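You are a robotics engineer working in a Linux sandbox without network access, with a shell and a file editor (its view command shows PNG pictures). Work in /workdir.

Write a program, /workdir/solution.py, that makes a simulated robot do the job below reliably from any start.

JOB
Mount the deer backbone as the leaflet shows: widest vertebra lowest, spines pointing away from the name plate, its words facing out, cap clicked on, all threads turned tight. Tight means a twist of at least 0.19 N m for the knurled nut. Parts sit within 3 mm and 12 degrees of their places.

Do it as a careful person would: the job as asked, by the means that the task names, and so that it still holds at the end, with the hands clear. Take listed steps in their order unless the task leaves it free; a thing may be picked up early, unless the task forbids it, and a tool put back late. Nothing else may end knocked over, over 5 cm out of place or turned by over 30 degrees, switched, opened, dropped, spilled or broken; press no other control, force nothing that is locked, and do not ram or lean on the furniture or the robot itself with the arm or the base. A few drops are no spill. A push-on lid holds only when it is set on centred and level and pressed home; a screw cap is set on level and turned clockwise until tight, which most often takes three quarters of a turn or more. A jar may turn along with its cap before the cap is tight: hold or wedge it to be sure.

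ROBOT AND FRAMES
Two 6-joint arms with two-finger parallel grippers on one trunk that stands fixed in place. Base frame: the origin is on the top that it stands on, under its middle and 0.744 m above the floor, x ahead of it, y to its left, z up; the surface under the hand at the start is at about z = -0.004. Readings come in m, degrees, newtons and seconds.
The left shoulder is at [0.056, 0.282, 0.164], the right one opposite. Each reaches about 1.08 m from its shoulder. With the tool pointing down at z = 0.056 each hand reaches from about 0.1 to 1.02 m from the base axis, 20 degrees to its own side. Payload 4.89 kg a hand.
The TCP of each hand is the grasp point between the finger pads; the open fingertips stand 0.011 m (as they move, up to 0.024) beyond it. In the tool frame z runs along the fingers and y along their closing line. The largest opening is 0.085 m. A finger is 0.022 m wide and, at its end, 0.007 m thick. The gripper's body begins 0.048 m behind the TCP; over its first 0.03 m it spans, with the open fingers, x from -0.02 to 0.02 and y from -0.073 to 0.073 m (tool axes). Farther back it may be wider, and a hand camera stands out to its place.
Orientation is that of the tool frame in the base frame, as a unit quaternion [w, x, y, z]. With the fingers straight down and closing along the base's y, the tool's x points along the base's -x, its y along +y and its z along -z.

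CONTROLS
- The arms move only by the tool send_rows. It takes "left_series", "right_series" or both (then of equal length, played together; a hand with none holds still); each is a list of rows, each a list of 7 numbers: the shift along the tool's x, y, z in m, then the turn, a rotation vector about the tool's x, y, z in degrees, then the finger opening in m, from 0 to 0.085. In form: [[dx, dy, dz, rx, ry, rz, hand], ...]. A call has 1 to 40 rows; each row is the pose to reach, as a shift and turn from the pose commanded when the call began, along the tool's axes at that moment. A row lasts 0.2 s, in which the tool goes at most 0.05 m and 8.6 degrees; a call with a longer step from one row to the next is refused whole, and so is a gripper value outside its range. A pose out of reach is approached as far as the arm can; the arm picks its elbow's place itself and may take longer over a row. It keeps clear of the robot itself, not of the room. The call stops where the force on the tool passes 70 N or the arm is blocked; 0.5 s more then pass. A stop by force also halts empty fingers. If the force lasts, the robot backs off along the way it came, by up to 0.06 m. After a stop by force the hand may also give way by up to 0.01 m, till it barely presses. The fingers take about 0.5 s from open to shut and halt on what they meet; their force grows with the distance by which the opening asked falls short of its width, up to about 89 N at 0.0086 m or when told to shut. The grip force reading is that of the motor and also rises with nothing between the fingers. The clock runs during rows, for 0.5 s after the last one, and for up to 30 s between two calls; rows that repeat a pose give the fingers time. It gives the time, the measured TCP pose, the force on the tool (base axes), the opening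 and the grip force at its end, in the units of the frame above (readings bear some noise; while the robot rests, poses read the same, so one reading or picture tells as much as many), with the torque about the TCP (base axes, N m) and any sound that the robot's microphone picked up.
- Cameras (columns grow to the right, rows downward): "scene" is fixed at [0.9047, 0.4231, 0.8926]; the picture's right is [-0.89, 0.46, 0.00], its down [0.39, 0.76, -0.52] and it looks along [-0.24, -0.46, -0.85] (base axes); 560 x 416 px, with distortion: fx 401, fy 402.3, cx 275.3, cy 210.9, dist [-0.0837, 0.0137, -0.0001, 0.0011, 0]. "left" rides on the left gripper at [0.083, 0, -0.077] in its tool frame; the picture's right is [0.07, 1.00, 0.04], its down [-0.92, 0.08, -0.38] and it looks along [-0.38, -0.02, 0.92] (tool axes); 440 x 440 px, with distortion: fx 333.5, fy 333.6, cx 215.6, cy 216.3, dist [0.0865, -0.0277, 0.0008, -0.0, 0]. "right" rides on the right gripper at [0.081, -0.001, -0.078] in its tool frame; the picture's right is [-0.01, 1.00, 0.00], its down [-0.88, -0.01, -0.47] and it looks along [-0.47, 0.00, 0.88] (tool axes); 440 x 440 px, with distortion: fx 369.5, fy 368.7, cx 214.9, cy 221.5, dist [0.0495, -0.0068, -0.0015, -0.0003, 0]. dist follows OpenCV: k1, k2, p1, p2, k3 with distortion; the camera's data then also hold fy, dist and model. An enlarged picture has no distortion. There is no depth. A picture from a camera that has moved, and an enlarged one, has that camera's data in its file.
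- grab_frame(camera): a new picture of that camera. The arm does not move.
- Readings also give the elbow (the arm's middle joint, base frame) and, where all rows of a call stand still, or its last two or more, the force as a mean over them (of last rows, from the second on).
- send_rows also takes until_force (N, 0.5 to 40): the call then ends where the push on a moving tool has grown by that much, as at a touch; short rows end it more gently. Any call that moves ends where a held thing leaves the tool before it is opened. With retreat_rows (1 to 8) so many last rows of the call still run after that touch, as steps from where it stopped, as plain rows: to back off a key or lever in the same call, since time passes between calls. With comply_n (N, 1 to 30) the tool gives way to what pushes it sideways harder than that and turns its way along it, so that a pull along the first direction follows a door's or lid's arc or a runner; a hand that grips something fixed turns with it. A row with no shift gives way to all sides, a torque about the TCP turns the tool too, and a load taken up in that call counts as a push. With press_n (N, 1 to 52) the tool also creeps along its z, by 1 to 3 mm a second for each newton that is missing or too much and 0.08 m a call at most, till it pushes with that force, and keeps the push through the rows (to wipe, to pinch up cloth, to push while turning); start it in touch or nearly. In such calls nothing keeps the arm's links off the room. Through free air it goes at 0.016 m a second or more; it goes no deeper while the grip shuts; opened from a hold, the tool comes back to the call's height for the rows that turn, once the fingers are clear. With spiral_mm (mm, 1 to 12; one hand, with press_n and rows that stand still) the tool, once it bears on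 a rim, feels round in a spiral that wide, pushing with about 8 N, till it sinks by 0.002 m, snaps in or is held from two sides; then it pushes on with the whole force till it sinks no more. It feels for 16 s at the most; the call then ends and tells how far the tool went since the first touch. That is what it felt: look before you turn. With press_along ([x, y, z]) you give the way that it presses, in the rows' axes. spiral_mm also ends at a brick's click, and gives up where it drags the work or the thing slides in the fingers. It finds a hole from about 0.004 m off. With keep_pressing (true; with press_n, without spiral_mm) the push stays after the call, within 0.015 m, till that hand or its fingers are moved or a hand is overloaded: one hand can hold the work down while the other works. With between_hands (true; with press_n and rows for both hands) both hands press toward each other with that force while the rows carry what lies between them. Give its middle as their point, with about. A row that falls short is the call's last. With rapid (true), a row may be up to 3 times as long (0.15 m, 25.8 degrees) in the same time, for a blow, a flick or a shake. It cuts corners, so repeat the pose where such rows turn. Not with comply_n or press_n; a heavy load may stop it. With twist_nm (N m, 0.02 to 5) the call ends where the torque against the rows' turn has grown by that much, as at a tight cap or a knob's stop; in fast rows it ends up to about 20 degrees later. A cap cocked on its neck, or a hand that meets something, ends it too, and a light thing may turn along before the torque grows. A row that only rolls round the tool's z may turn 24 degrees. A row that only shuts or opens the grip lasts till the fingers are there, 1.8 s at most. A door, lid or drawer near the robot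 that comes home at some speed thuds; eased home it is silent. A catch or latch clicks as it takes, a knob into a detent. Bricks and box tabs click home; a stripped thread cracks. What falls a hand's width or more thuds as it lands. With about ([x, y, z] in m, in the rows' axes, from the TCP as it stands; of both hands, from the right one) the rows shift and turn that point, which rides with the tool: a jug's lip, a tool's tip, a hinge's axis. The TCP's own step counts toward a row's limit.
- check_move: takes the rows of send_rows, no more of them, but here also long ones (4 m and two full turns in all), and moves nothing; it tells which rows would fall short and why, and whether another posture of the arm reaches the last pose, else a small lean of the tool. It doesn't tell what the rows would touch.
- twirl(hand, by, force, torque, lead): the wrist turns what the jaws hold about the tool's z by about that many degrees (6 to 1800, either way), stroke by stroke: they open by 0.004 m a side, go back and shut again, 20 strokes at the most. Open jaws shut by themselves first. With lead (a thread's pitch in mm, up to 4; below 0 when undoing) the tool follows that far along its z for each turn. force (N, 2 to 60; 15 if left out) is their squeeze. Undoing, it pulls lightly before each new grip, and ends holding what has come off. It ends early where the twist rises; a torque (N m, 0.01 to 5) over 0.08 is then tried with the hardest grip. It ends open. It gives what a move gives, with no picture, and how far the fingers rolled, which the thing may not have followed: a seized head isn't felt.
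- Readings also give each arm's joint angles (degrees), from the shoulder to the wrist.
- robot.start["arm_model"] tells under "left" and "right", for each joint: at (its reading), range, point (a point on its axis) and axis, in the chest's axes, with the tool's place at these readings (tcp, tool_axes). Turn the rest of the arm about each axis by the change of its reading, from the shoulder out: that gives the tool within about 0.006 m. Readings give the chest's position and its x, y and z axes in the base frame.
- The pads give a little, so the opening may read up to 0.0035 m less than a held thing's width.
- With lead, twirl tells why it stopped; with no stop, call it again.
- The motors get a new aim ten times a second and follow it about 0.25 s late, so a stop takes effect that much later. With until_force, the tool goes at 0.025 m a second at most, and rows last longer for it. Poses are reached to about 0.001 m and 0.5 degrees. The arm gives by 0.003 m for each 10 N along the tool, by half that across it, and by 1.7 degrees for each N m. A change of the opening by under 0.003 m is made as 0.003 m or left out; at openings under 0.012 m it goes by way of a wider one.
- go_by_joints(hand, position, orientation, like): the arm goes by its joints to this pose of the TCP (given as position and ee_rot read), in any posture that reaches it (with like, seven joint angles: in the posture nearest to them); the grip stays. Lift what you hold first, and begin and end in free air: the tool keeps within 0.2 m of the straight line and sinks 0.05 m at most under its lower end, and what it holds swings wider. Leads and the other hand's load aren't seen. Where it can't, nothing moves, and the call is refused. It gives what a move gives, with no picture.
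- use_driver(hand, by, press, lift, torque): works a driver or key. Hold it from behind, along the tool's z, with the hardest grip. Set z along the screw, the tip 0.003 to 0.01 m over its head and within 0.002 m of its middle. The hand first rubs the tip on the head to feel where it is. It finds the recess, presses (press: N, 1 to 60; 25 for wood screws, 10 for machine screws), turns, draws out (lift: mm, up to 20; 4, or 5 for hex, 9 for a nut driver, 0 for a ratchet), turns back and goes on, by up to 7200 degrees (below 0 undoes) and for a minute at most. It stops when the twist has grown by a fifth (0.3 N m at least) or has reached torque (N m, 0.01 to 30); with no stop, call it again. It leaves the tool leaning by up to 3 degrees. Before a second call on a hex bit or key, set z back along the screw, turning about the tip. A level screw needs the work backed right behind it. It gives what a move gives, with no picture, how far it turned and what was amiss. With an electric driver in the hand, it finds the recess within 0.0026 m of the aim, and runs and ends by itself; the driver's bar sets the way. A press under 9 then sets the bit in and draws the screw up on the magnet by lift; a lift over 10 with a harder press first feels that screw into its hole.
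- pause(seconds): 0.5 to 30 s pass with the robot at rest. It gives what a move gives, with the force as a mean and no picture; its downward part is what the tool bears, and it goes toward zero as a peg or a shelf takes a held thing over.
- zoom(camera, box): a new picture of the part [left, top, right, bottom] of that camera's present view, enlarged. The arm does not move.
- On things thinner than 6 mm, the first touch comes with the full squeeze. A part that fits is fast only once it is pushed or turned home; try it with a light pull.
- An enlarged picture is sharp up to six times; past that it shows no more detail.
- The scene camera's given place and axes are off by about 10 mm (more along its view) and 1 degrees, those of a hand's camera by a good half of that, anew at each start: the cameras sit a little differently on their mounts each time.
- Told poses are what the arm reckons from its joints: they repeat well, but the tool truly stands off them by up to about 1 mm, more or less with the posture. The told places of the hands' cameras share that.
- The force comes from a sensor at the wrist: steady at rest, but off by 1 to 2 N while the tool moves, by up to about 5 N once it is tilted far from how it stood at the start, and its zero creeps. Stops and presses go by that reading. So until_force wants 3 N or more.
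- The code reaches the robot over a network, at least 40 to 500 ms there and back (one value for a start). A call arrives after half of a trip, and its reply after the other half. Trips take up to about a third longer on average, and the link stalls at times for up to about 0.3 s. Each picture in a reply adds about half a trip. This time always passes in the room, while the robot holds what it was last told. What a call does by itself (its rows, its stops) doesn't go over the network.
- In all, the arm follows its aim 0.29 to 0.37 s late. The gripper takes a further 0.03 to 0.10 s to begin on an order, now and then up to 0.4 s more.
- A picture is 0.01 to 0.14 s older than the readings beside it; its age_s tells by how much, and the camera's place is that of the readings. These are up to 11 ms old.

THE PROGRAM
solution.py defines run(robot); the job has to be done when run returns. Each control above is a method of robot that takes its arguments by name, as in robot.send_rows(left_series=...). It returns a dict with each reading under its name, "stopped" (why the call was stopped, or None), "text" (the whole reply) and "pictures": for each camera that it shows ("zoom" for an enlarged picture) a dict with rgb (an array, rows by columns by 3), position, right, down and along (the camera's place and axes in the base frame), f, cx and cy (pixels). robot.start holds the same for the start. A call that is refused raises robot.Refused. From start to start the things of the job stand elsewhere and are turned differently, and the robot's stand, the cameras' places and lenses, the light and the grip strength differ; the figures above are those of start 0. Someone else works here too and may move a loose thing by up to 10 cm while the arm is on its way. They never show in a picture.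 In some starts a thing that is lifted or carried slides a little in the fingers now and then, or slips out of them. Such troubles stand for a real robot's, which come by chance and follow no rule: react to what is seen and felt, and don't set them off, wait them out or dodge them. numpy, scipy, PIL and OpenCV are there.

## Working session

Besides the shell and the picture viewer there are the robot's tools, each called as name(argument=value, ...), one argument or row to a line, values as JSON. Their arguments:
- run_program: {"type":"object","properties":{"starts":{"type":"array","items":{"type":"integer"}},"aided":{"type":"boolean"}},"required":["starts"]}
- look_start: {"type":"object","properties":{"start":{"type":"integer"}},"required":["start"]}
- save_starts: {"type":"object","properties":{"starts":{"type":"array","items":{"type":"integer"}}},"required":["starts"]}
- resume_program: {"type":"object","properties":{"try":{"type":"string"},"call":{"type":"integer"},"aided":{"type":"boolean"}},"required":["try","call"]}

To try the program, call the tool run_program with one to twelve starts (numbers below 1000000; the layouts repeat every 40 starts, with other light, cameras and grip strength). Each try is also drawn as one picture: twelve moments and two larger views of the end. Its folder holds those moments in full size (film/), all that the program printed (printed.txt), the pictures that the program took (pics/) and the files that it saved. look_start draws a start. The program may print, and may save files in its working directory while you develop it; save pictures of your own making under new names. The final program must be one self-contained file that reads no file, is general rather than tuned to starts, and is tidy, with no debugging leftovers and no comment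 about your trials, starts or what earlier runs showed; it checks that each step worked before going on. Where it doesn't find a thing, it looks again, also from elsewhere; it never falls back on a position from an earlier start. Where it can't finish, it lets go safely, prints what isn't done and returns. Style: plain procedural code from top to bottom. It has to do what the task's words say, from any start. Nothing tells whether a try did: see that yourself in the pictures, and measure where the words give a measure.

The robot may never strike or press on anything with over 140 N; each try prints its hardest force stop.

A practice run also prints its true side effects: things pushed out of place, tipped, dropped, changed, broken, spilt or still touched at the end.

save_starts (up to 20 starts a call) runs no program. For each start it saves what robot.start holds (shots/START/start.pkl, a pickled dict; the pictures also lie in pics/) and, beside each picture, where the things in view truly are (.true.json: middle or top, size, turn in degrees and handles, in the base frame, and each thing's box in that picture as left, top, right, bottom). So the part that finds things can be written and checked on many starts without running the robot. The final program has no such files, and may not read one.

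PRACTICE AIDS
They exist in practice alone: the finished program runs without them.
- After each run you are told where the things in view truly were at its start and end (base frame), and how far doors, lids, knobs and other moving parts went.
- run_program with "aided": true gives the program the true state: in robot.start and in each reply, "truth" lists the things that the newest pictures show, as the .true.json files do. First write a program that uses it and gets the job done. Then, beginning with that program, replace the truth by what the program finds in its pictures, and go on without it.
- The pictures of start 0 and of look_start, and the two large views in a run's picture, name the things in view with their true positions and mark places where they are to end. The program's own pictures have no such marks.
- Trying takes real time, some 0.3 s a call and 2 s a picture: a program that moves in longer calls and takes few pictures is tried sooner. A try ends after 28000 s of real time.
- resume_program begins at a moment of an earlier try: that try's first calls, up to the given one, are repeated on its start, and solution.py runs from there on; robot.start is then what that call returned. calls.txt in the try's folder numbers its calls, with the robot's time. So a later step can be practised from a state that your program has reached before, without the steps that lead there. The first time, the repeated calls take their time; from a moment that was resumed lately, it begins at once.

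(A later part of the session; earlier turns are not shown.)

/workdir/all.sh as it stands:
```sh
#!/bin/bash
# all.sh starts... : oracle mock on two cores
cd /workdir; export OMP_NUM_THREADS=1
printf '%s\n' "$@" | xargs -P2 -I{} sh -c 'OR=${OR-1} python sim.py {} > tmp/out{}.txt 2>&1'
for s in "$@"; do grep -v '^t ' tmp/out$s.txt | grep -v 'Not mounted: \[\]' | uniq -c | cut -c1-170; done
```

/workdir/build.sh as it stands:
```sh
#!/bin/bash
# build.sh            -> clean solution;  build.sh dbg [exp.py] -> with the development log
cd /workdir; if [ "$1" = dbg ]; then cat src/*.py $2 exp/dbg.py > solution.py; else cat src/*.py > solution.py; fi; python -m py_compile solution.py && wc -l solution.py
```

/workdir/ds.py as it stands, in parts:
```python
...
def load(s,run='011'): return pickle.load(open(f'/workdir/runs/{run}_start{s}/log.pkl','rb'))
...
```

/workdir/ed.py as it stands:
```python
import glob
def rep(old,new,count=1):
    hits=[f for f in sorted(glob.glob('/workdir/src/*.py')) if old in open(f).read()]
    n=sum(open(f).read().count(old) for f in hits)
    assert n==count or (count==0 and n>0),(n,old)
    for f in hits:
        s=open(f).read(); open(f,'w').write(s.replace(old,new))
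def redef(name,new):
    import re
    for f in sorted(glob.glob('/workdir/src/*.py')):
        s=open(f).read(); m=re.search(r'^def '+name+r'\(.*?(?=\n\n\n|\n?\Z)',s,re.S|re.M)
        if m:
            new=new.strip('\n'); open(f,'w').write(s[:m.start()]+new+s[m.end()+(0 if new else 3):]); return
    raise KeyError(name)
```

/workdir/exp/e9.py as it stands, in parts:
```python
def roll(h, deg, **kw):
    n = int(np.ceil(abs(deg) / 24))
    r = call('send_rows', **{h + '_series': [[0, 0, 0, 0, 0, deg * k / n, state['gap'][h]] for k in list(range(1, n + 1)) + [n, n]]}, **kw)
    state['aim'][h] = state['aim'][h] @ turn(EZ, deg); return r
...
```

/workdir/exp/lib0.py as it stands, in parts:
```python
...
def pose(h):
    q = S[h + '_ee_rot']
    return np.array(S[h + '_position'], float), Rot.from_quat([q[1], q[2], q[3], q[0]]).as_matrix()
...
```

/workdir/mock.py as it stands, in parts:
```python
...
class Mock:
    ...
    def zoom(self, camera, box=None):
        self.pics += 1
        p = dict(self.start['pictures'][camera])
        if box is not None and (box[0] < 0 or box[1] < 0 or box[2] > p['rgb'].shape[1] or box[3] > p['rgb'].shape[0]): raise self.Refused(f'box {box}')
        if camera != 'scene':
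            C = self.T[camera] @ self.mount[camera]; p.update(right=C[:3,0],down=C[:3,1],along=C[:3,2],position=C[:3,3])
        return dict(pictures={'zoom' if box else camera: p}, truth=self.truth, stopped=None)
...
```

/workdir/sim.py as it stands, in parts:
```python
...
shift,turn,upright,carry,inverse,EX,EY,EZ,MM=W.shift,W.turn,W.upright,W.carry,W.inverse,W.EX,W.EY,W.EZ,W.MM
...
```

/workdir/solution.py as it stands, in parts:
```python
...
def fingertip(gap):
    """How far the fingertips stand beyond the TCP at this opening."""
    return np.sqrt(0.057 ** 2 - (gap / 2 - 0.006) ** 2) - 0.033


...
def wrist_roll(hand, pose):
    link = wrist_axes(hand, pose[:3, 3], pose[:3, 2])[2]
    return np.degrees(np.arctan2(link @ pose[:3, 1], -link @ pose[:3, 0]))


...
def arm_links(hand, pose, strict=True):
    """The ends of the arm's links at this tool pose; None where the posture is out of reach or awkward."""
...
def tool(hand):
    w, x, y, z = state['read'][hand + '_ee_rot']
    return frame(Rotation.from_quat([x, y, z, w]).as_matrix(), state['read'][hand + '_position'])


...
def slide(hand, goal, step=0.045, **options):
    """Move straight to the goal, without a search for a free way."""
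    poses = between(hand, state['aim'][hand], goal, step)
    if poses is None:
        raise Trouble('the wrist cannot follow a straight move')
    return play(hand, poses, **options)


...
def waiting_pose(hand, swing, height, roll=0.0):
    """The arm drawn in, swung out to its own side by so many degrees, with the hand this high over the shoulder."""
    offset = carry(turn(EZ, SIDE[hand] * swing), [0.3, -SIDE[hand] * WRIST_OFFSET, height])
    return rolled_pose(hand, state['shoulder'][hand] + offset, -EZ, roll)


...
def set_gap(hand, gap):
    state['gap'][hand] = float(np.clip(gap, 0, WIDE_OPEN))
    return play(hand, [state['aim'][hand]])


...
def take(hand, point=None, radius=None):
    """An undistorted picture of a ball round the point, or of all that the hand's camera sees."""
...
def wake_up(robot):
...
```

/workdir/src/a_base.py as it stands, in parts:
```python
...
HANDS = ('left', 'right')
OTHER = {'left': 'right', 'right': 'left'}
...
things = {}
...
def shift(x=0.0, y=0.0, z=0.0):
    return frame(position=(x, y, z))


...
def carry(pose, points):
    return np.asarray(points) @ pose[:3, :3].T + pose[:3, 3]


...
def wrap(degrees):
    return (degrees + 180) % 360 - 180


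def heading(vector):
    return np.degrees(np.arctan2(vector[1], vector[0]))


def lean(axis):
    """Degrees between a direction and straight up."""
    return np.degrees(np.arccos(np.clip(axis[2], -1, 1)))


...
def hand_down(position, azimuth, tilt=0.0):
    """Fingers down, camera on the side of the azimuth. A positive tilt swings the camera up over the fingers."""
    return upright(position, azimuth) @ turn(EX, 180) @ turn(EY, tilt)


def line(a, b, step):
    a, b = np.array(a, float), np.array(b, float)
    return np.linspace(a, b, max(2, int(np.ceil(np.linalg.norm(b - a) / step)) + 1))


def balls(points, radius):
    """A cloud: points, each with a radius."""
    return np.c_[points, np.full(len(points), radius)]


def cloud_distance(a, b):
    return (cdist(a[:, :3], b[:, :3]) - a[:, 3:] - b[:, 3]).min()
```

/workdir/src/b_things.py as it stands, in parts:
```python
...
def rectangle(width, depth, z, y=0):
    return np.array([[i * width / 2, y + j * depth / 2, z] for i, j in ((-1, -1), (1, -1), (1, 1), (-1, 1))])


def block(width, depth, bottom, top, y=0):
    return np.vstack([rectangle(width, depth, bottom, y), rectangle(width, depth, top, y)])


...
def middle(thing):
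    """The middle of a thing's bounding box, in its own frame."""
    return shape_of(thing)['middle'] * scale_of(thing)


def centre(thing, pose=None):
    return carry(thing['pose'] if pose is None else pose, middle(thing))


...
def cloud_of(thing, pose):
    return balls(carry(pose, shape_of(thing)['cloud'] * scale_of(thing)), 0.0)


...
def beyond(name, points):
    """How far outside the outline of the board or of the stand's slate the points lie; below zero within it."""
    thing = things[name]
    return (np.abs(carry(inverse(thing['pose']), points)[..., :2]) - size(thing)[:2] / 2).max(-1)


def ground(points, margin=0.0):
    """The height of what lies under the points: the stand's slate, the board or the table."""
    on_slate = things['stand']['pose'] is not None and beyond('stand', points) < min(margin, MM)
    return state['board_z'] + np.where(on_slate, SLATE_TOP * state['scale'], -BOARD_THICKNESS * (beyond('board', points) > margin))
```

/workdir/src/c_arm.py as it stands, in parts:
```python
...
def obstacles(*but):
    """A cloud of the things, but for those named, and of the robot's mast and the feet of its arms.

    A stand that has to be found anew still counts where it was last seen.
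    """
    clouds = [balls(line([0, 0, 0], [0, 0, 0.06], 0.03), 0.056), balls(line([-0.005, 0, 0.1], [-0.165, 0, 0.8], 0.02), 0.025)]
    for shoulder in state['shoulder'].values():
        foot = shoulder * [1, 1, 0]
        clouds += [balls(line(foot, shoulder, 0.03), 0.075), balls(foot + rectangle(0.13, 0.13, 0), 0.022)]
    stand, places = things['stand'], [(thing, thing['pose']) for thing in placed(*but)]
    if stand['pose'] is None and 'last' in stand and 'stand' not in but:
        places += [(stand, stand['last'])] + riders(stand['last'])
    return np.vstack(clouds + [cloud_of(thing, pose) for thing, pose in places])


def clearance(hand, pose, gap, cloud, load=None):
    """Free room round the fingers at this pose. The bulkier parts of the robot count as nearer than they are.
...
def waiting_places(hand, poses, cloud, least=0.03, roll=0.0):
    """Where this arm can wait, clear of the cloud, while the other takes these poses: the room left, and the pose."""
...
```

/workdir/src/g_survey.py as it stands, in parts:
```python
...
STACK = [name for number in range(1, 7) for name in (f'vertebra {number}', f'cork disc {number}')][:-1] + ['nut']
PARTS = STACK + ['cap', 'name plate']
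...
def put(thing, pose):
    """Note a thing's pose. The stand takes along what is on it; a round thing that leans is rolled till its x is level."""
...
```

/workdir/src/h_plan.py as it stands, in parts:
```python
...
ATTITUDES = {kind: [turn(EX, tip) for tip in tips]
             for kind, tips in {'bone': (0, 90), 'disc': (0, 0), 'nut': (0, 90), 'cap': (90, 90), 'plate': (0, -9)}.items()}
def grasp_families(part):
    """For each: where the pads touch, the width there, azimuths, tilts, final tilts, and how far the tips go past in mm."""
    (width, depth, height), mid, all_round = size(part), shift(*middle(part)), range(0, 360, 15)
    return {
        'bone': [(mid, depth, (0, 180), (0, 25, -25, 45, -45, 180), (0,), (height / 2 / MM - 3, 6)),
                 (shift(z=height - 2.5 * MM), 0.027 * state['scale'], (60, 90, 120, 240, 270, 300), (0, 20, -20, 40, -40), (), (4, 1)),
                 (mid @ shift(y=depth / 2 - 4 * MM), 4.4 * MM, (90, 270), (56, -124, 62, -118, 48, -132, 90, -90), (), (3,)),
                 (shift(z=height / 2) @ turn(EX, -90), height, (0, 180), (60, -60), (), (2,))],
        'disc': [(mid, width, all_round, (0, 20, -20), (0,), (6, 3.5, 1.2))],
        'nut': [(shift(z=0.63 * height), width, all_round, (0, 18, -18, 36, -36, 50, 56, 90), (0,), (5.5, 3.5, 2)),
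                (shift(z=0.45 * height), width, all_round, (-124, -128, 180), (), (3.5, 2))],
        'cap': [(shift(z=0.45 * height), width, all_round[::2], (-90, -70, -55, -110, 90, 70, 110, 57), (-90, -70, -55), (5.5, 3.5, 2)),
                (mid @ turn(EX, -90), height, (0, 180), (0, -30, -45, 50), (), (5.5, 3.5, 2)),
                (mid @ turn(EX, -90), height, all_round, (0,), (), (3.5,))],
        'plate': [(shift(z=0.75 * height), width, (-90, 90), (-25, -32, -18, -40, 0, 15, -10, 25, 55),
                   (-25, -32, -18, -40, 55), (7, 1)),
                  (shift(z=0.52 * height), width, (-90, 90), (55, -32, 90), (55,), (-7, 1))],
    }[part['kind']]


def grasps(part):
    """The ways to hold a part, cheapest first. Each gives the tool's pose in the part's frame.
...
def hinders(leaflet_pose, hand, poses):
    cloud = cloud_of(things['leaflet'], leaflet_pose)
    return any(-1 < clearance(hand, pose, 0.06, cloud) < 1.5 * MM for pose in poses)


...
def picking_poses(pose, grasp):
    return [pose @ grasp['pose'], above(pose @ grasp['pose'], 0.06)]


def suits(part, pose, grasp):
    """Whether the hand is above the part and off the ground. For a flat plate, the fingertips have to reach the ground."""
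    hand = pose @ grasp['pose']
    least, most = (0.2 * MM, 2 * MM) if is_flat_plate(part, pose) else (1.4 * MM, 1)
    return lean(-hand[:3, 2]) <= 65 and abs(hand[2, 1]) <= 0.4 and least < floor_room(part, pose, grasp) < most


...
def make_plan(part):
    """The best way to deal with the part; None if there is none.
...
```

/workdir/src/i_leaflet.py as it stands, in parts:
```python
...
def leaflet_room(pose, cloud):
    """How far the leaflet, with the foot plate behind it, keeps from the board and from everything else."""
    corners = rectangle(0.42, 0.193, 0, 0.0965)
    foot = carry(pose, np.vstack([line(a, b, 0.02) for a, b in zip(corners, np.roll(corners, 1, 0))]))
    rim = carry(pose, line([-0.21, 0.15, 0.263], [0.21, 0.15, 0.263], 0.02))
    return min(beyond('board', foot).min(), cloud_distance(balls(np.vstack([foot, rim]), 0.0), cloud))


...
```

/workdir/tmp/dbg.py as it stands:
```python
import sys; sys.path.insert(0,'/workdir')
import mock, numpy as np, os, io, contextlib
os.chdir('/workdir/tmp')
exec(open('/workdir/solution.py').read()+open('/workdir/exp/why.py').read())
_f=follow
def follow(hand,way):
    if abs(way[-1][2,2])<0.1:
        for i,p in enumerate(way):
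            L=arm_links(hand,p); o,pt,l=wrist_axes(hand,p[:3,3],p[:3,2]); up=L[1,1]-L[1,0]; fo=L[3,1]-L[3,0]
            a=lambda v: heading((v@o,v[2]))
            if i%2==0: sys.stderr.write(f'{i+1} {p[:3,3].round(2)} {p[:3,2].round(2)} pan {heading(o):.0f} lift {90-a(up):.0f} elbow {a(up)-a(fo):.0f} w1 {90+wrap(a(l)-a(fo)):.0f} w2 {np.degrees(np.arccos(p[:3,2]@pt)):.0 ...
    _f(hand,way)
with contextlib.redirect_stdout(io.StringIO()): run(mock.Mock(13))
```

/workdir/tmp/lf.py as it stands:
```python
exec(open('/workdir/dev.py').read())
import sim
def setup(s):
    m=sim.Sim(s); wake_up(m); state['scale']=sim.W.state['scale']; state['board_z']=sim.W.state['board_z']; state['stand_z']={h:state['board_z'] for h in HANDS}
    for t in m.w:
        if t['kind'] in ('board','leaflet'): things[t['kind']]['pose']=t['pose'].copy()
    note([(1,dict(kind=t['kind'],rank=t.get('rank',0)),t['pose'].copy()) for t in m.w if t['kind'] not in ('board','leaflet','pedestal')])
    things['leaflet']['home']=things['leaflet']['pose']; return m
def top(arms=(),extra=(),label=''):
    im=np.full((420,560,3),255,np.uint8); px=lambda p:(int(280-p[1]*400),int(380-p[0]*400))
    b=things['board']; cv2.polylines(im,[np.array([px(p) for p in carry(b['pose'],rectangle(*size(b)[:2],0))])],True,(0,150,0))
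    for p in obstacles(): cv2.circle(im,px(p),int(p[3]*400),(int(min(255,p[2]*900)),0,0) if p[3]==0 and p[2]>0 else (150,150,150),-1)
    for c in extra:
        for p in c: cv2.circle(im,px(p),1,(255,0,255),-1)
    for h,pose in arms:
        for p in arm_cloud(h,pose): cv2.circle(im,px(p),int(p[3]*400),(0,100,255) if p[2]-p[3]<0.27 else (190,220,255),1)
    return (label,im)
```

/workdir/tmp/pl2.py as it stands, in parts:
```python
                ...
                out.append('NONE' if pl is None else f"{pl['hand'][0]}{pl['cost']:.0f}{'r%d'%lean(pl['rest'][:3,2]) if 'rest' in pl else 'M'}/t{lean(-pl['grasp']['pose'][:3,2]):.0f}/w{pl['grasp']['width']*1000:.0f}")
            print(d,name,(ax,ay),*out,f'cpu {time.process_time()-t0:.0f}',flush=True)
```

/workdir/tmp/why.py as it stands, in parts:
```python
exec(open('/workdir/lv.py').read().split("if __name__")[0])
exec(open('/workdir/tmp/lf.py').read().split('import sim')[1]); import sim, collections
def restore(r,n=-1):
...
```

View /workdir/tmp/m.png

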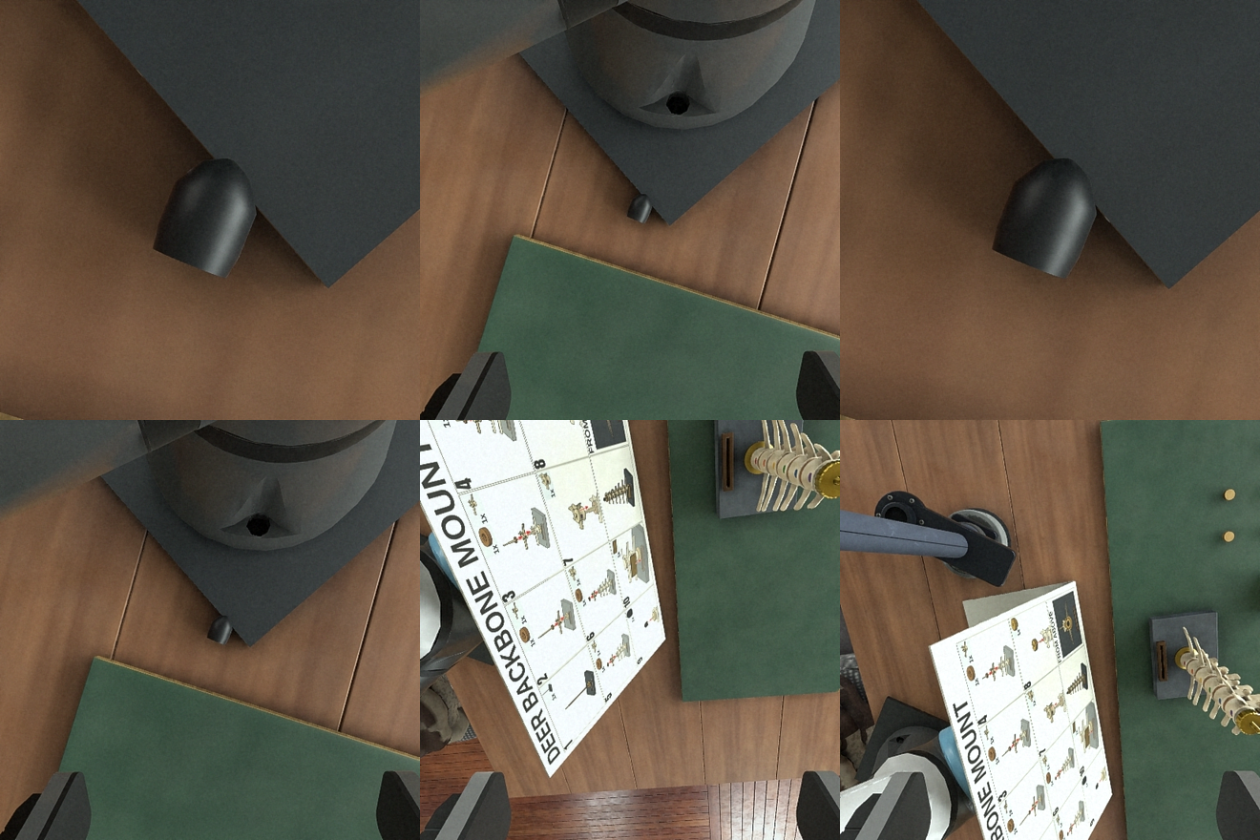

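```bash
cd /workdir && python - <<'P'
import cv2,glob,numpy as np,json
fs=sorted(glob.glob('runs/036_start32/pics/*zoom.png'))[-32:]
for f in fs[:8]+fs[-6:]:
    j=json.load(open(f[:-3]+'json')); print(f[-12:],{k:np.round(v,3).tolist() for k,v in j.items() if k in('position','along','f')})
def en(f,box=None):
    im=cv2.imread(f).astype(np.float32)
    if box: im=im[box[1]:box[3],box[0]:box[2]]
    return cv2.resize(np.clip(255*(im/140)**0.8,0,255).astype(np.uint8),(620,620),interpolation=cv2.INTER_CUBIC)
sc=cv2.imread('shots/32/pics/000_scene.png'); print(sc.shape)
cv2.imwrite('tmp/m.png',np.vstack([np.hstack([en(fs[-6]),en(fs[-5])]),np.hstack([en('shots/32/pics/000_scene.png',(250,20,380,150)),en('shots/33/pics/000_scene.png',(300,40,450,190))])]))
P
```

```text
570_zoom.png {'position': [0.204, 0.137, 0.426], 'along': [0.351, -0.327, -0.878], 'f': 367.6}
571_zoom.png {'position': [0.204, 0.137, 0.426], 'along': [0.35, -0.328, -0.877], 'f': 961.9}
573_zoom.png {'position': [0.138, 0.316, 0.235], 'along': [-0.036, -0.009, -0.999], 'f': 1486.2}
574_zoom.png {'position': [0.138, 0.316, 0.235], 'along': [-0.036, -0.008, -0.999], 'f': 367.6}
576_zoom.png {'position': [0.141, 0.314, 0.237], 'along': [-0.036, -0.008, -0.999], 'f': 1486.2}
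577_zoom.png {'position': [0.141, 0.314, 0.237], 'along': [-0.036, -0.008, -0.999], 'f': 367.6}
579_zoom.png {'position': [0.141, 0.315, 0.236], 'along': [-0.035, -0.008, -0.999], 'f': 1486.2}
580_zoom.png {'position': [0.141, 0.315, 0.236], 'along': [-0.035, -0.008, -0.999], 'f': 367.6}
611_zoom.png {'position': [0.141, 0.315, 0.237], 'along': [-0.035, -0.008, -0.999], 'f': 1486.2}
612_zoom.png {'position': [0.141, 0.315, 0.237], 'along': [-0.035, -0.008, -0.999], 'f': 367.6}
614_zoom.png {'position': [0.14, 0.316, 0.237], 'along': [-0.035, -0.009, -0.999], 'f': 1499.9}
615_zoom.png {'position': [0.14, 0.316, 0.237], 'along': [-0.035, -0.009, -0.999], 'f': 367.6}
618_zoom.png {'position': [0.235, -0.046, 0.529], 'along': [0.189, -0.447, -0.874], 'f': 367.6}
620_zoom.png {'position': [0.115, 0.074, 0.582], 'along': [0.082, -0.229, -0.97], 'f': 367.6}
(416, 560, 3)
```

View /workdir/tmp/m.png

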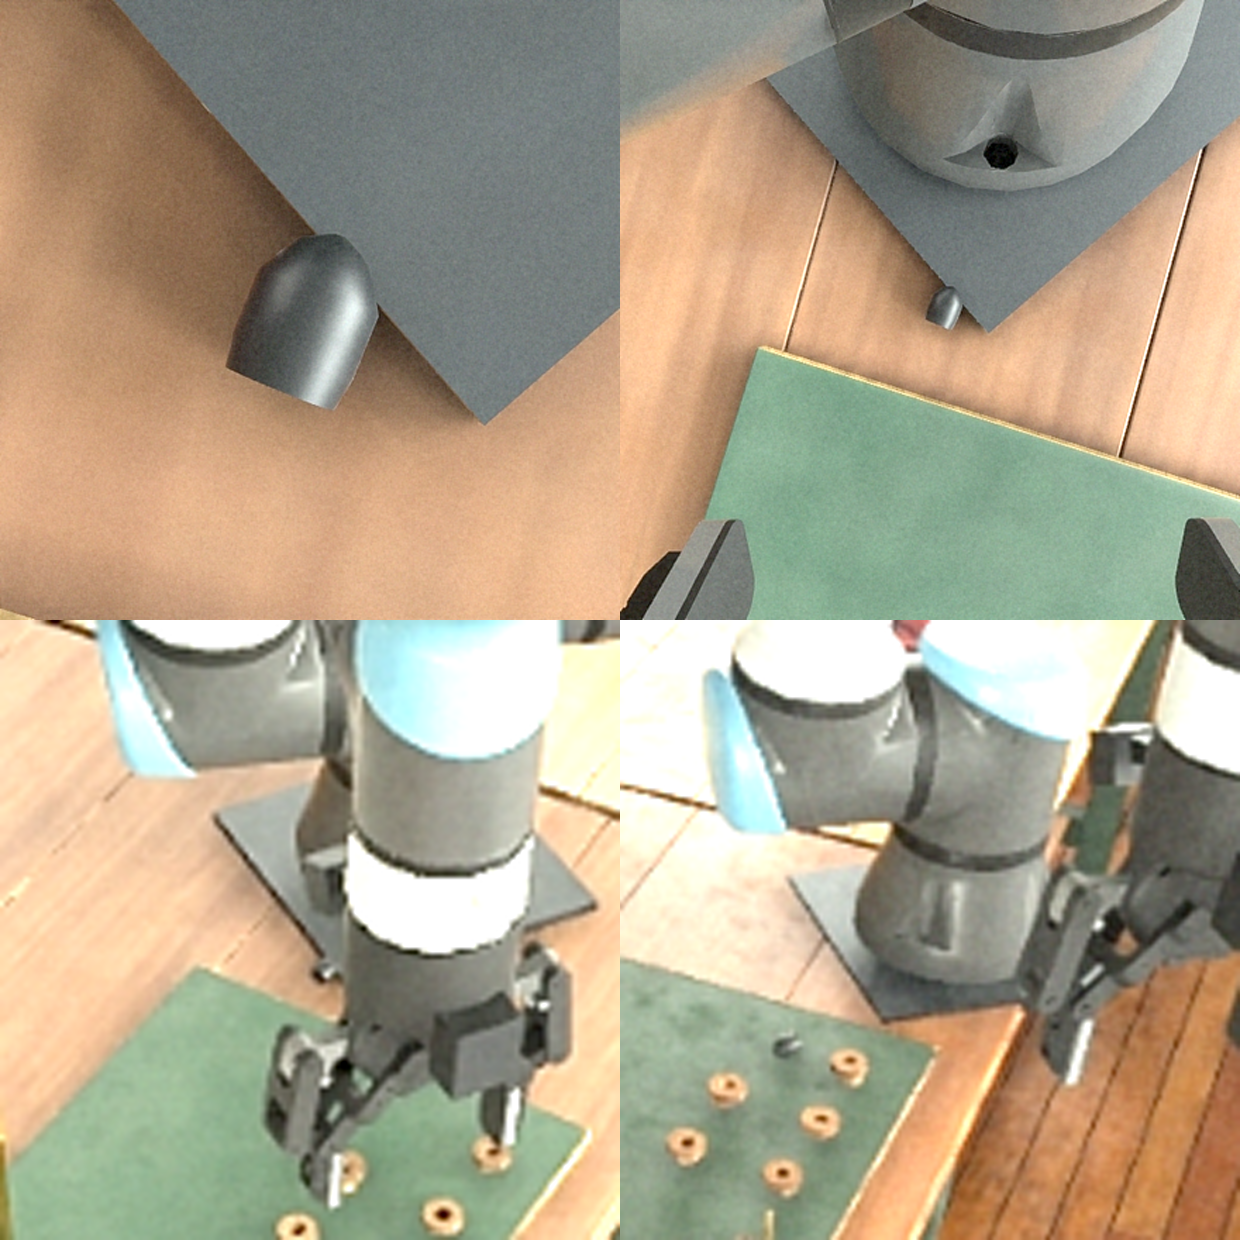

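```bash
cd /workdir && cat > tmp/c32.py <<'P'
exec(open('/workdir/tmp/lf.py').read())
m=setup(32)
for n in STACK: things[n]['mounted']=True
put(things['stand'],things['stand']['pose'])
cap=things['cap']; pose=cap['pose']; cloud=np.vstack([obstacles('cap','leaflet'),cloud_of(cap,pose)])
print('beyond',beyond('board',centre(cap)))
best={}
for g in grasps(cap):
    P=pose@g['pose']; key=(round(g['width']*1000),round(lean(-P[:3,2])),round(heading(-P[:3,2])),round(heading(P[:3,0])))
    if not suits(cap,pose,g) or key[:2]==(18,0): continue
    for h in HANDS:
        ps=picking_poses(pose,g)
        room=min(clearance(h,p,g['gap'],cloud) for p in ps)
        if room>best.get((key,h),(-1,))[0]: best[key,h]=(room,g)
for (key,h),(room,g) in sorted(best.items()):
    ps=picking_poses(pose,g)
    near=cloud[(cloud[:,3]>0)|(np.linalg.norm(cloud[:,:3]-centre(cap),axis=1)<0.02)]
    rs=[min(clearance(h,p,g['gap'],c[None]) for p in ps) for c in near]
    w=[r for r,_ in waiting_places(OTHER[h],ps,cloud_of(things['leaflet'],things['leaflet']['pose']),-1)]
    print(key,h,f'{room*1000:.0f} by',near[np.argmin(rs)].round(3).tolist(),f'{min(rs)*1000:.0f} (max {max(rs)*1000:.0f}) wait {max(w,default=-1)*1000:.0f}','hinders',hinders(things['leaflet']['pose'],h,ps))
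p=make_plan(cap); print(p and (p['cost'],p['hand'],lean(-(pose@p['grasp']['pose'])[:3,2]),'rest' in p))
P
OMP_NUM_THREADS=1 python tmp/c32.py
```

```text
beyond 0.04152996867197689
(14, 0, -153, -63) right -6 by [0.06, 0.42, 0.109, 0.075] -6 (max 24) wait -6 hinders False
(14, 0, -153, 117) right -56 by [0.06, 0.42, 0.109, 0.075] -56 (max 24) wait -44 hinders False
(14, 20, -63, -63) right 6 by [0.144, 0.32, 0.0, 0.0] 6 (max 19) wait 23 hinders False
(14, 20, -63, 117) right -25 by [0.06, 0.42, 0.109, 0.075] -25 (max 19) wait -20 hinders False
(14, 20, 117, -63) right -54 by [0.06, 0.42, 0.137, 0.075] -54 (max 20) wait -43 hinders False
(14, 20, 117, 117) right -76 by [0.06, 0.42, 0.082, 0.075] -76 (max 19) wait -46 hinders False
(14, 33, 117, 117) right -92 by [0.06, 0.42, 0.164, 0.075] -92 (max 11) wait -71 hinders False
(14, 35, 117, -63) right -97 by [0.06, 0.42, 0.164, 0.075] -97 (max 13) wait -76 hinders False
(18, 30, -153, -153) right -18 by [0.06, 0.42, 0.055, 0.075] -18 (max 15) wait -32 hinders False
(18, 30, 27, 27) right -11 by [0.06, 0.42, 0.055, 0.075] -11 (max 15) wait -4 hinders False
(18, 45, -153, -153) right -18 by [-0.085, 0.0, 0.45, 0.025] -18 (max -18) wait -19 hinders True
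(18, 45, 27, 27) right -18 by [0.0, 0.0, 0.0, 0.056] -18 (max -18) wait 7 hinders True
(18, 50, -153, 27) right -24 by [-0.085, 0.0, 0.45, 0.025] -24 (max 6) wait -13 hinders False
(18, 50, 27, -153) left -52 by [0.0, 0.0, 0.0, 0.056] -52 (max -52) wait 90 hinders True
(18, 50, 27, -153) right -5 by [0.125, 0.355, 0.0, 0.022] -5 (max 5) wait 10 hinders True
None
```

```bash
cd /workdir && cat > tmp/e1.py <<'P'
from ed import *
rep('''(-90, -70, -55, -110, 90, 70, 110, 57), (-90, -70, -55), (5.5, 3.5, 2)),''','''(-90, -70, -55, -110, 90, 70, 110, 57, 130, 145),
                 (-90, -70, -55), (5.5, 3.5, 2)),''')
rep('''        clouds += [balls(line(foot, shoulder, 0.03), 0.075), balls(foot + rectangle(0.13, 0.13, 0), 0.022)]
''','''        clouds += [balls(line(foot, shoulder, 0.03), 0.075), balls(foot + border(rectangle(0.19, 0.19, 0), 0.01), 0.0)]
''')
rep('''    corners = rectangle(0.42, 0.193, 0, 0.0965)
    foot = carry(pose, np.vstack([line(a, b, 0.02) for a, b in zip(corners, np.roll(corners, 1, 0))]))
''','''    foot = carry(pose, border(rectangle(0.42, 0.193, 0, 0.0965), 0.02))
''')
rep('''def block(width''','''def border(corners, spacing):
    return np.vstack([line(a, b, spacing) for a, b in zip(corners, np.roll(corners, 1, 0))])


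def block(width''')
P
PYTHONPATH=. python tmp/e1.py; OMP_NUM_THREADS=1 python tmp/c32.py; python - <<'P'
import json,numpy as np
j=json.load(open('/workdir/runs/036_start32/pics/611_zoom.json'))
def at(u,v,z):
    d=np.array(j['right'])*(u*440/620-j['cx'])/j['f']+np.array(j['down'])*(v*440/620-j['cy'])/j['f']+np.array(j['along']); p=np.array(j['position']); return p+d*(z-p[2])/d[2]
c=at(305,312,0); print('cap',c,'corner',at(486,424,0)-c+[.138,.317,0],'edge',at(112,0,0)-c+[.138,.317,0],at(620,300,0)-c+[.138,.317,0])
P
```

```text
beyond 0.04152996867197689
(14, 0, -153, -63) right -6 by [0.06, 0.42, 0.109, 0.075] -6 (max 24) wait -6 hinders False
(14, 0, -153, 117) right -56 by [0.06, 0.42, 0.109, 0.075] -56 (max 24) wait -44 hinders False
(14, 20, -63, -63) right 0 by [0.155, 0.325, 0.0, 0.0] 0 (max 18) wait 23 hinders False
(14, 20, -63, 117) right -25 by [0.06, 0.42, 0.109, 0.075] -25 (max 19) wait -20 hinders False
(14, 20, 117, -63) right -54 by [0.06, 0.42, 0.137, 0.075] -54 (max 20) wait -43 hinders False
(14, 20, 117, 117) right -76 by [0.06, 0.42, 0.082, 0.075] -76 (max 19) wait -46 hinders False
(14, 33, 117, 117) right -92 by [0.06, 0.42, 0.164, 0.075] -92 (max 11) wait -71 hinders False
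(14, 35, 117, -63) right -97 by [0.06, 0.42, 0.164, 0.075] -97 (max 13) wait -76 hinders False
(14, 40, -63, 117) left 0 by [0.155, 0.325, 0.0, 0.0] 0 (max 10) wait 90 hinders False
(14, 40, -63, 117) right 0 by [0.155, 0.325, 0.0, 0.0] 0 (max 10) wait 18 hinders False
(14, 55, -63, 117) left 0 by [0.155, 0.325, 0.0, 0.0] 0 (max 2) wait 90 hinders False
(14, 55, -63, 117) right -8 by [0.155, 0.325, 0.0, 0.0] 0 (max 3) wait 53 hinders False
(18, 30, -153, -153) right -18 by [0.06, 0.42, 0.055, 0.075] -18 (max 15) wait -32 hinders False
(18, 30, 27, 27) right -11 by [0.06, 0.42, 0.055, 0.075] -11 (max 15) wait -4 hinders False
(18, 45, -153, -153) right -18 by [-0.085, 0.0, 0.45, 0.025] -18 (max -18) wait -19 hinders True
(18, 45, 27, 27) right -18 by [0.0, 0.0, 0.0, 0.056] -18 (max -18) wait 7 hinders True
(18, 50, -153, 27) right -24 by [-0.085, 0.0, 0.45, 0.025] -24 (max 6) wait -13 hinders False
(18, 50, 27, -153) left -52 by [0.0, 0.0, 0.0, 0.056] -52 (max -52) wait 90 hinders True
(18, 50, 27, -153) right -2 by [0.06, 0.42, 0.055, 0.075] -2 (max 6) wait 10 hinders True
None
cap [0.1385532  0.31488835 0.        ] corner [0.16093908 0.32410803 0.        ] edge [0.09675798 0.32375573 0.        ] [0.16029653 0.34468642 0.        ]
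```

```bash
cd /workdir && cat > exp/foot.py <<'P'


def run(robot):
    wake_up(robot)
    hand = 'left'
    slide('right', waiting_pose('right', 10, 0.4))
    set_gap(hand, 0.0)
    first = True
    for x, y in ((0.148, 0.335), (0.17, 0.34)):
        pose = hand_down((x, y, 0), 130, 45) @ shift(-0.011, 0, -fingertip(0))
        pose = hand_down((x, y, 0), 130, 45) @ shift(0.011, 0, -fingertip(0))
        low = carry(pose, [[s * 0.011, 0, fingertip(0)] for s in (-1, 1)])
        print(low.round(4), heading(-pose[:3, 2]), wrist_roll(hand, pose), arm_links(hand, pose) is not None)
        if first:
            slide(hand, shift(0.2, -0.05, 0.25) @ pose)
            slide(hand, shift(0.08, -0.05, 0.05) @ pose)
        first = False
        try:
            slide(hand, shift(z=0.015) @ pose, 0.02)
            r = slide(hand, shift(z=-0.016) @ pose, 0.001, until_force=4)
            print(r['text'][:600])
        except Trouble as e:
            print(e)
        print('lowest', carry(tool(hand), [-0.011, 0, fingertip(0)]))
        take(hand)
        slide(hand, shift(z=0.02) @ pose, 0.02)
P
cat src/*.py exp/foot.py > solution.py; grep -n "def hand_down" -A6 src/a_base.py; python mock.py 32
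```

```text
85:def hand_down(position, azimuth, tilt=0.0):
86-    """Fingers down, camera on the side of the azimuth. A positive tilt swings the camera up over the fingers."""
87-    return upright(position, azimuth) @ turn(EX, 180) @ turn(EY, tilt)
88-
89-
90-def line(a, b, step):
91-    a, b = np.array(a, float), np.array(b, float)
[[0.148  0.335  0.    ]
 [0.138  0.3469 0.0156]] -50.00000000000001 21.23994520595702 True

lowest [ 0.14803252  0.33498533 -0.01601996]
[[0.17   0.34   0.    ]
 [0.16   0.3519 0.0156]] -50.00000000000001 23.27907914045092 True

lowest [ 0.16990502  0.33994759 -0.01602405]
start 32 sim time 27 calls 10 pics 2 cpu 0.1
```

run_program(
  starts=[32],
  aided=true,
)

```text
start 32: the program ran to its end; ended at 24 s after 12 calls; force stops 0; side effects: none; picture: runs/039_start32/film.png
truly, at the start (base frame, m): slate specimen stand middle [0.388, -0.015, 0.123], turned -56.0 degrees; loin vertebra middle [0.574, -0.072, 0.016], turned -9.0 degrees; cork disc middle [0.408, 0.219, 0.012], turned -47.0 degrees; loin vertebra middle [0.552, -0.318, 0.015], turned -35.0 degrees; cork disc middle [0.378, 0.27, 0.012], turned 142.0 degrees; loin vertebra middle [0.498, -0.162, 0.015], turned 21.0 degrees; cork disc middle [0.344, 0.323, 0.012], turned 135.0 degrees; loin vertebra middle [0.714, -0.199, 0.01], turned 121.0 degrees; cork disc middle [0.35, 0.186, 0.012], turned 127.0 degrees; loin vertebra middle [0.619, -0.258, 0.014], turned 6.0 degrees; cork disc middle [0.316, 0.236, 0.012], turned -31.0 degrees; loin vertebra middle [0.576, 0.074, 0.006], turned -24.0 degrees; name plate middle [0.468, 0.139, 0.016], turned -56.0 degrees; knurled nut middle [0.527, 0.024, 0.008], turned -90.0 degrees; acorn cap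 middle [0.138, 0.317, 0.0], turned 27.0 degrees; backbone project board middle [0.43, -0.019, 0.001], turned 122.0 degrees
truly, at the end (base frame, m): slate specimen stand middle [0.388, -0.015, 0.123], turned -56.0 degrees; loin vertebra middle [0.574, -0.072, 0.016], turned -9.0 degrees; cork disc middle [0.408, 0.219, 0.012], turned -47.0 degrees; loin vertebra middle [0.552, -0.318, 0.015], turned -35.0 degrees; cork disc middle [0.378, 0.27, 0.012], turned 142.0 degrees; loin vertebra middle [0.498, -0.162, 0.015], turned 21.0 degrees; cork disc middle [0.344, 0.323, 0.012], turned 135.0 degrees; loin vertebra middle [0.714, -0.199, 0.01], turned 121.0 degrees; cork disc middle [0.35, 0.186, 0.012], turned 127.0 degrees; loin vertebra middle [0.619, -0.258, 0.014], turned 6.0 degrees; cork disc middle [0.316, 0.236, 0.012], turned -31.0 degrees; loin vertebra middle [0.576, 0.074, 0.006], turned -24.0 degrees; name plate middle [0.468, 0.139, 0.016], turned -56.0 degrees; knurled nut middle [0.527, 0.024, 0.008], turned -90.0 degrees; acorn cap middle [0.138, 0.317, 0.0], turned 27.0 degrees; backbone project board middle [0.43, -0.019, 0.001], turned 122.0 degrees
[[0.148  0.335  0.    ]
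 [0.138  0.3469 0.0156]] -50.00000000000001 21.23994520595702 True
t: 15.4
left_position: [0.1543, 0.3277, 0.0177]
left_ee_rot: [-0.346, 0.39, 0.838, 0.162]
left_wrist_force: [-0.7, 1.2, 2.6]
left_ft_torque: [-0.29, -0.24, 0.02]
left_finger_gap: 0.0
left_grip_force: 33.1
left_joint angles: [21.3, -1.3, 0.0, 149.7, 107.3, 109.8, -21.1]
left_elbow: [0.0479, 0.4169, 0.5888]
right_position: [0.3789, -0.3397, 0.5638]
right_ee_rot: [-0.001, 0.085, 0.996, -0.001]
right_wrist_force: [-0.3, 0.1, -0.4]
right_ft_torque: [-0.02, -0.04, -0.01]
right_finger_gap: 0.0853
right_grip_force: 0.0
right_joint angles: [-9.8, -15.6, 0.0, 69.1, 53.4, 90.1, 0.0]
right_elbow: [-0.0511
lowest [ 0.14858389  0.33456298 -0.00683825]
[[0.17   0.34   0.    ]
 [0.16   0.3519 0.0156]] -50.00000000000001 23.27907914045092 True
t: 23.0
left_position: [0.1758, 0.3332, 0.0178]
left_ee_rot: [-0.348, 0.391, 0.836, 0.162]
left_wrist_force: [-1.1, 0.6, 2.2]
left_ft_torque: [-0.21, -0.27, -0.05]
left_finger_gap: 0.0
left_grip_force: 33.1
left_joint angles: [18.7, 0.8, 0.0, 148.1, 108.1, 111.6, -23.2]
left_elbow: [0.0639, 0.4111, 0.5891]
right_position: [0.3789, -0.3397, 0.5638]
right_ee_rot: [-0.001, 0.085, 0.996, -0.001]
right_wrist_force: [0.0, 0.1, -0.4]
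right_ft_torque: [-0.02, 0.0, -0.01]
right_finger_gap: 0.0853
right_grip_force: 0.1
right_joint angles: [-9.8, -15.6, 0.0, 69.1, 53.4, 90.1, 0.0]
right_elbow: [-0.0511, 
lowest [ 0.16997762  0.3401151  -0.0066986 ]
```

```bash
cd /workdir && cp old/src14/b_things.py old/src14/c_arm.py old/src14/i_leaflet.py src/ && diff -r src old/src14 | grep -c '^[<>]'; OMP_NUM_THREADS=1 python tmp/c32.py | grep -E "^\(14, (40|55)|^\([0-9]+\.|None|np"; cat > tmp/pl9.py <<'P'
# planner coverage near the left foot and the mast
exec(open('/workdir/tmp/lf.py').read())
rng=np.random.default_rng(int(sys.argv[1]))
for s in map(int,sys.argv[3:]):
  for name in sys.argv[2].split(','):
    out=[]; t0=time.process_time()
    for k in range(14):
        m=setup(s) if k==0 else m
        if k==0:
            for n in PARTS[:PARTS.index(name)]: things[n]['mounted']=True
            put(things['stand'],things['stand']['pose'])
        part=things[name]; cloud=obstacles(name)
        while True:
            p=carry(things['board']['pose'],[rng.uniform(-.47,.47),rng.uniform(-.2,.2),0])
            d=np.hypot(p[0]-.06,p[1]-.42)
            if not (0.115<d<0.22 or np.hypot(*p[:2])<0.16): continue
            if -0.008<beyond('board',p)<0.015: continue
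            p[2]=ground(p)
            rest=turn(EZ,rng.uniform(0,360))@ATTITUDES[part['kind']][0]@shift(*-middle(part)); rest=shift(*p)@shift(z=-cloud_of(part,rest)[:,2].min())@rest
            if cloud_distance(cloud_of(part,rest),cloud)>0.008: break
        put(part,rest); pl=make_plan(part)
        rel=wrap(heading(rest[:3,2 if name=='cap' else 1])-heading(np.array([.06,.42])-p[:2]))
        out.append(f"[d{d*1000:.0f} a{rel:.0f} "+('NONE' if pl is None else f"{pl['hand'][0]}{pl['cost']:.0f}{'r' if 'rest' in pl else 'M'}/t{lean(-(part['pose']@pl['grasp']['pose'])[:3,2]):.0f}/w{pl['grasp']['width']*1000:.0f}")+']')
    print(s,name,*out,f'cpu {time.process_time()-t0:.0f}',flush=True)
P
export OMP_NUM_THREADS=1; (timeout 550 python tmp/pl9.py 1 cap 32 12 16 > tmp/o1.txt 2>&1 &  timeout 550 python tmp/pl9.py 2 "nut,cork disc 3" 32 33 > tmp/o2.txt 2>&1; wait); cat tmp/o1.txt tmp/o2.txt
```

```text
31
(14, 40, -63, 117) left 6 by [0.144, 0.32, 0.0, 0.0] 7 (max 11) wait 90 hinders False
(14, 40, -63, 117) right 6 by [0.144, 0.32, 0.0, 0.0] 7 (max 11) wait 18 hinders False
(14, 55, -63, 117) left 3 by [0.0, 0.0, 0.0, 0.056] 3 (max 3) wait 90 hinders False
(14, 55, -63, 117) right -8 by [0.0, 0.0, 0.0, 0.056] 3 (max 3) wait 53 hinders False
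(np.float64(11.242518268881206), 'left', np.float64(40.000000000000014), True)
32 cap [d135 a-13 l11r/t40/w14] [d147 a159 l3M/t35/w14] [d210 a179 l2M/t20/w14] [d209 a4 r5M/t0/w14] [d148 a41 l14r/t55/w14] [d146 a45 l14r/t55/w14] [d134 a-82 l11r/t30/w18] [d163 a52 r12r/t30/w18] [d150 a-10 r9r/t20/w14] [d181 a56 r11r/t40/w14] [d184 a-180 l2M/t20/w14] [d186 a-142 l3M/t35/w14] [d181 a132 l3M/t35/w14] [d167 a-81 r15r/t30/w18] cpu 49
12 cap [d156 a-166 l3M/t35/w14] [d158 a-77 r9r/t30/w18] [d147 a-110 l9r/t30/w18] [d325 a-117 l0M/t0/w14] [d362 a-101 l2M/t20/w14] [d335 a157 l3M/t0/w14] [d157 a-132 r10r/t30/w18] [d365 a-67 l2M/t20/w14] [d187 a172 l2M/t20/w14] [d318 a-111 l0M/t0/w14] [d137 a104 l9r/t30/w18] [d210 a116 r3M/t20/w14] [d285 a-4 r2M/t20/w14] [d291 a-163 l0M/t0/w14] cpu 20
16 cap [d210 a163 l2M/t20/w15] [d157 a119 l13r/t50/w19] [d193 a160 l2M/t20/w15] [d143 a69 l11r/t30/w19] [d211 a46 r10r/t20/w15] [d372 a-110 l10r/t0/w19] [d176 a-53 r10r/t20/w15] [d334 a144 l6M/t20/w15] [d166 a-164 l3M/t35/w15] [d151 a-89 l11r/t30/w19] [d118 a-172 l11r/t33/w15] [d188 a-142 l3M/t35/w15] [d166 a-122 l11r/t30/w19] [d216 a9 l10r/t20/w15] cpu 58
32 nut [d207 a-89 r0M/t0/w27] [d203 a-104 r0M/t0/w27] [d155 a41 r6r/t18/w27] [d161 a93 r6r/t18/w27] [d214 a7 r1M/t0/w27] [d180 a-70 l5r/t18/w27] [d189 a160 r1M/t0/w27] [d175 a97 r6r/t18/w27] [d197 a168 r1M/t0/w27] [d146 a27 l7r/t36/w27] [d186 a175 r1M/t0/w27] [d210 a-66 r0M/t0/w27] [d198 a-35 r0M/t0/w27] [d185 a-170 r2M/t0/w27] cpu 100
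32 cork disc 3 [d190 a113 r3M/t0/w24] [d157 a-69 NONE] [d364 a-106 l2M/t0/w24] [d215 a-15 r2M/t0/w24] [d199 a-17 r2M/t0/w24] [d166 a166 NONE] [d211 a-60 r2M/t0/w24] [d195 a-147 r3M/t0/w24] [d147 a142 NONE] [d216 a175 r2M/t0/w24] [d160 a112 NONE] [d162 a96 NONE] [d197 a113 r2M/t0/w24] [d198 a177 r3M/t0/w24] cpu 33
33 nut [d460 a-40 r2M/t0/w28] [d303 a2 l0M/t0/w28] [d408 a-123 r0M/t0/w28] [d480 a44 l0M/t0/w28] [d275 a163 l0M/t0/w28] [d334 a-41 l0M/t0/w28] [d319 a9 l2M/t0/w28] [d467 a144 r0M/t0/w28] [d340 a88 r0M/t0/w28] [d342 a113 r0M/t0/w28] [d442 a41 l6r/t18/w28] [d485 a-153 l0M/t0/w28] [d372 a-39 l4M/t0/w28] [d183 a174 l5r/t18/w28] cpu 41
33 cork disc 3 [d136 a-119 NONE] [d191 a-173 r2M/t0/w25] [d201 a-179 r2M/t0/w25] [d355 a-62 NONE] [d380 a-121 r2M/t0/w25] [d307 a-126 l2M/t0/w25] [d457 a175 l2M/t0/w25] [d154 a18 NONE] [d357 a-177 NONE] [d274 a17 l2M/t0/w25] [d182 a168 r2M/t0/w25] [d143 a20 NONE] [d296 a60 l2M/t0/w25] [d431 a178 l2M/t0/w25] cpu 28
```

```bash
cd /workdir && ./build.sh && ./all.sh 32 33 0 12 2>&1 | tail -20; ./build.sh dbg
```

```text
2263 solution.py
      1 Trouble: there is no free way for the arm
      1   SIM released plate from 0.0 up [ 0. -0.  1.]
      1 Trouble: there is no free way for the arm
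      1   SIM released plate from 0.0 up [-0. -0.  1.]
      1 Trouble: there is no free way for the arm
      1   SIM released plate from 0.0 up [-0. -0.  1.]
      1 Trouble: there is no free way for the arm
      1   SIM released plate from 0.0 up [-0. -0.  1.]
      1 Trouble: there is no free way for the arm
      1 Not done: the name plate is not mounted
      1 START 33 sim time 1395 calls 550 pics 246 cpu 378.0 on 13 leaflet [0. 0.]
      1   SIM leaflet at [0.06 0.01]
      1   SIM leaflet at [0.   0.04]
      1 The backbone is mounted.
      1 START 0 sim time 919 calls 363 pics 181 cpu 51.6 on 14 leaflet [0.   0.04]
      1   SIM released bone from -0.0 up [-0.  0.  1.]
      1   SIM released bone from 0.0 up [ 0. -0.  1.]
      1   SIM released cap from 0.0 up [ 0. -1. -0.]
      1 The backbone is mounted.
      1 START 12 sim time 951 calls 368 pics 189 cpu 70.6 on 14 leaflet [0. 0.]
2382 solution.py
```

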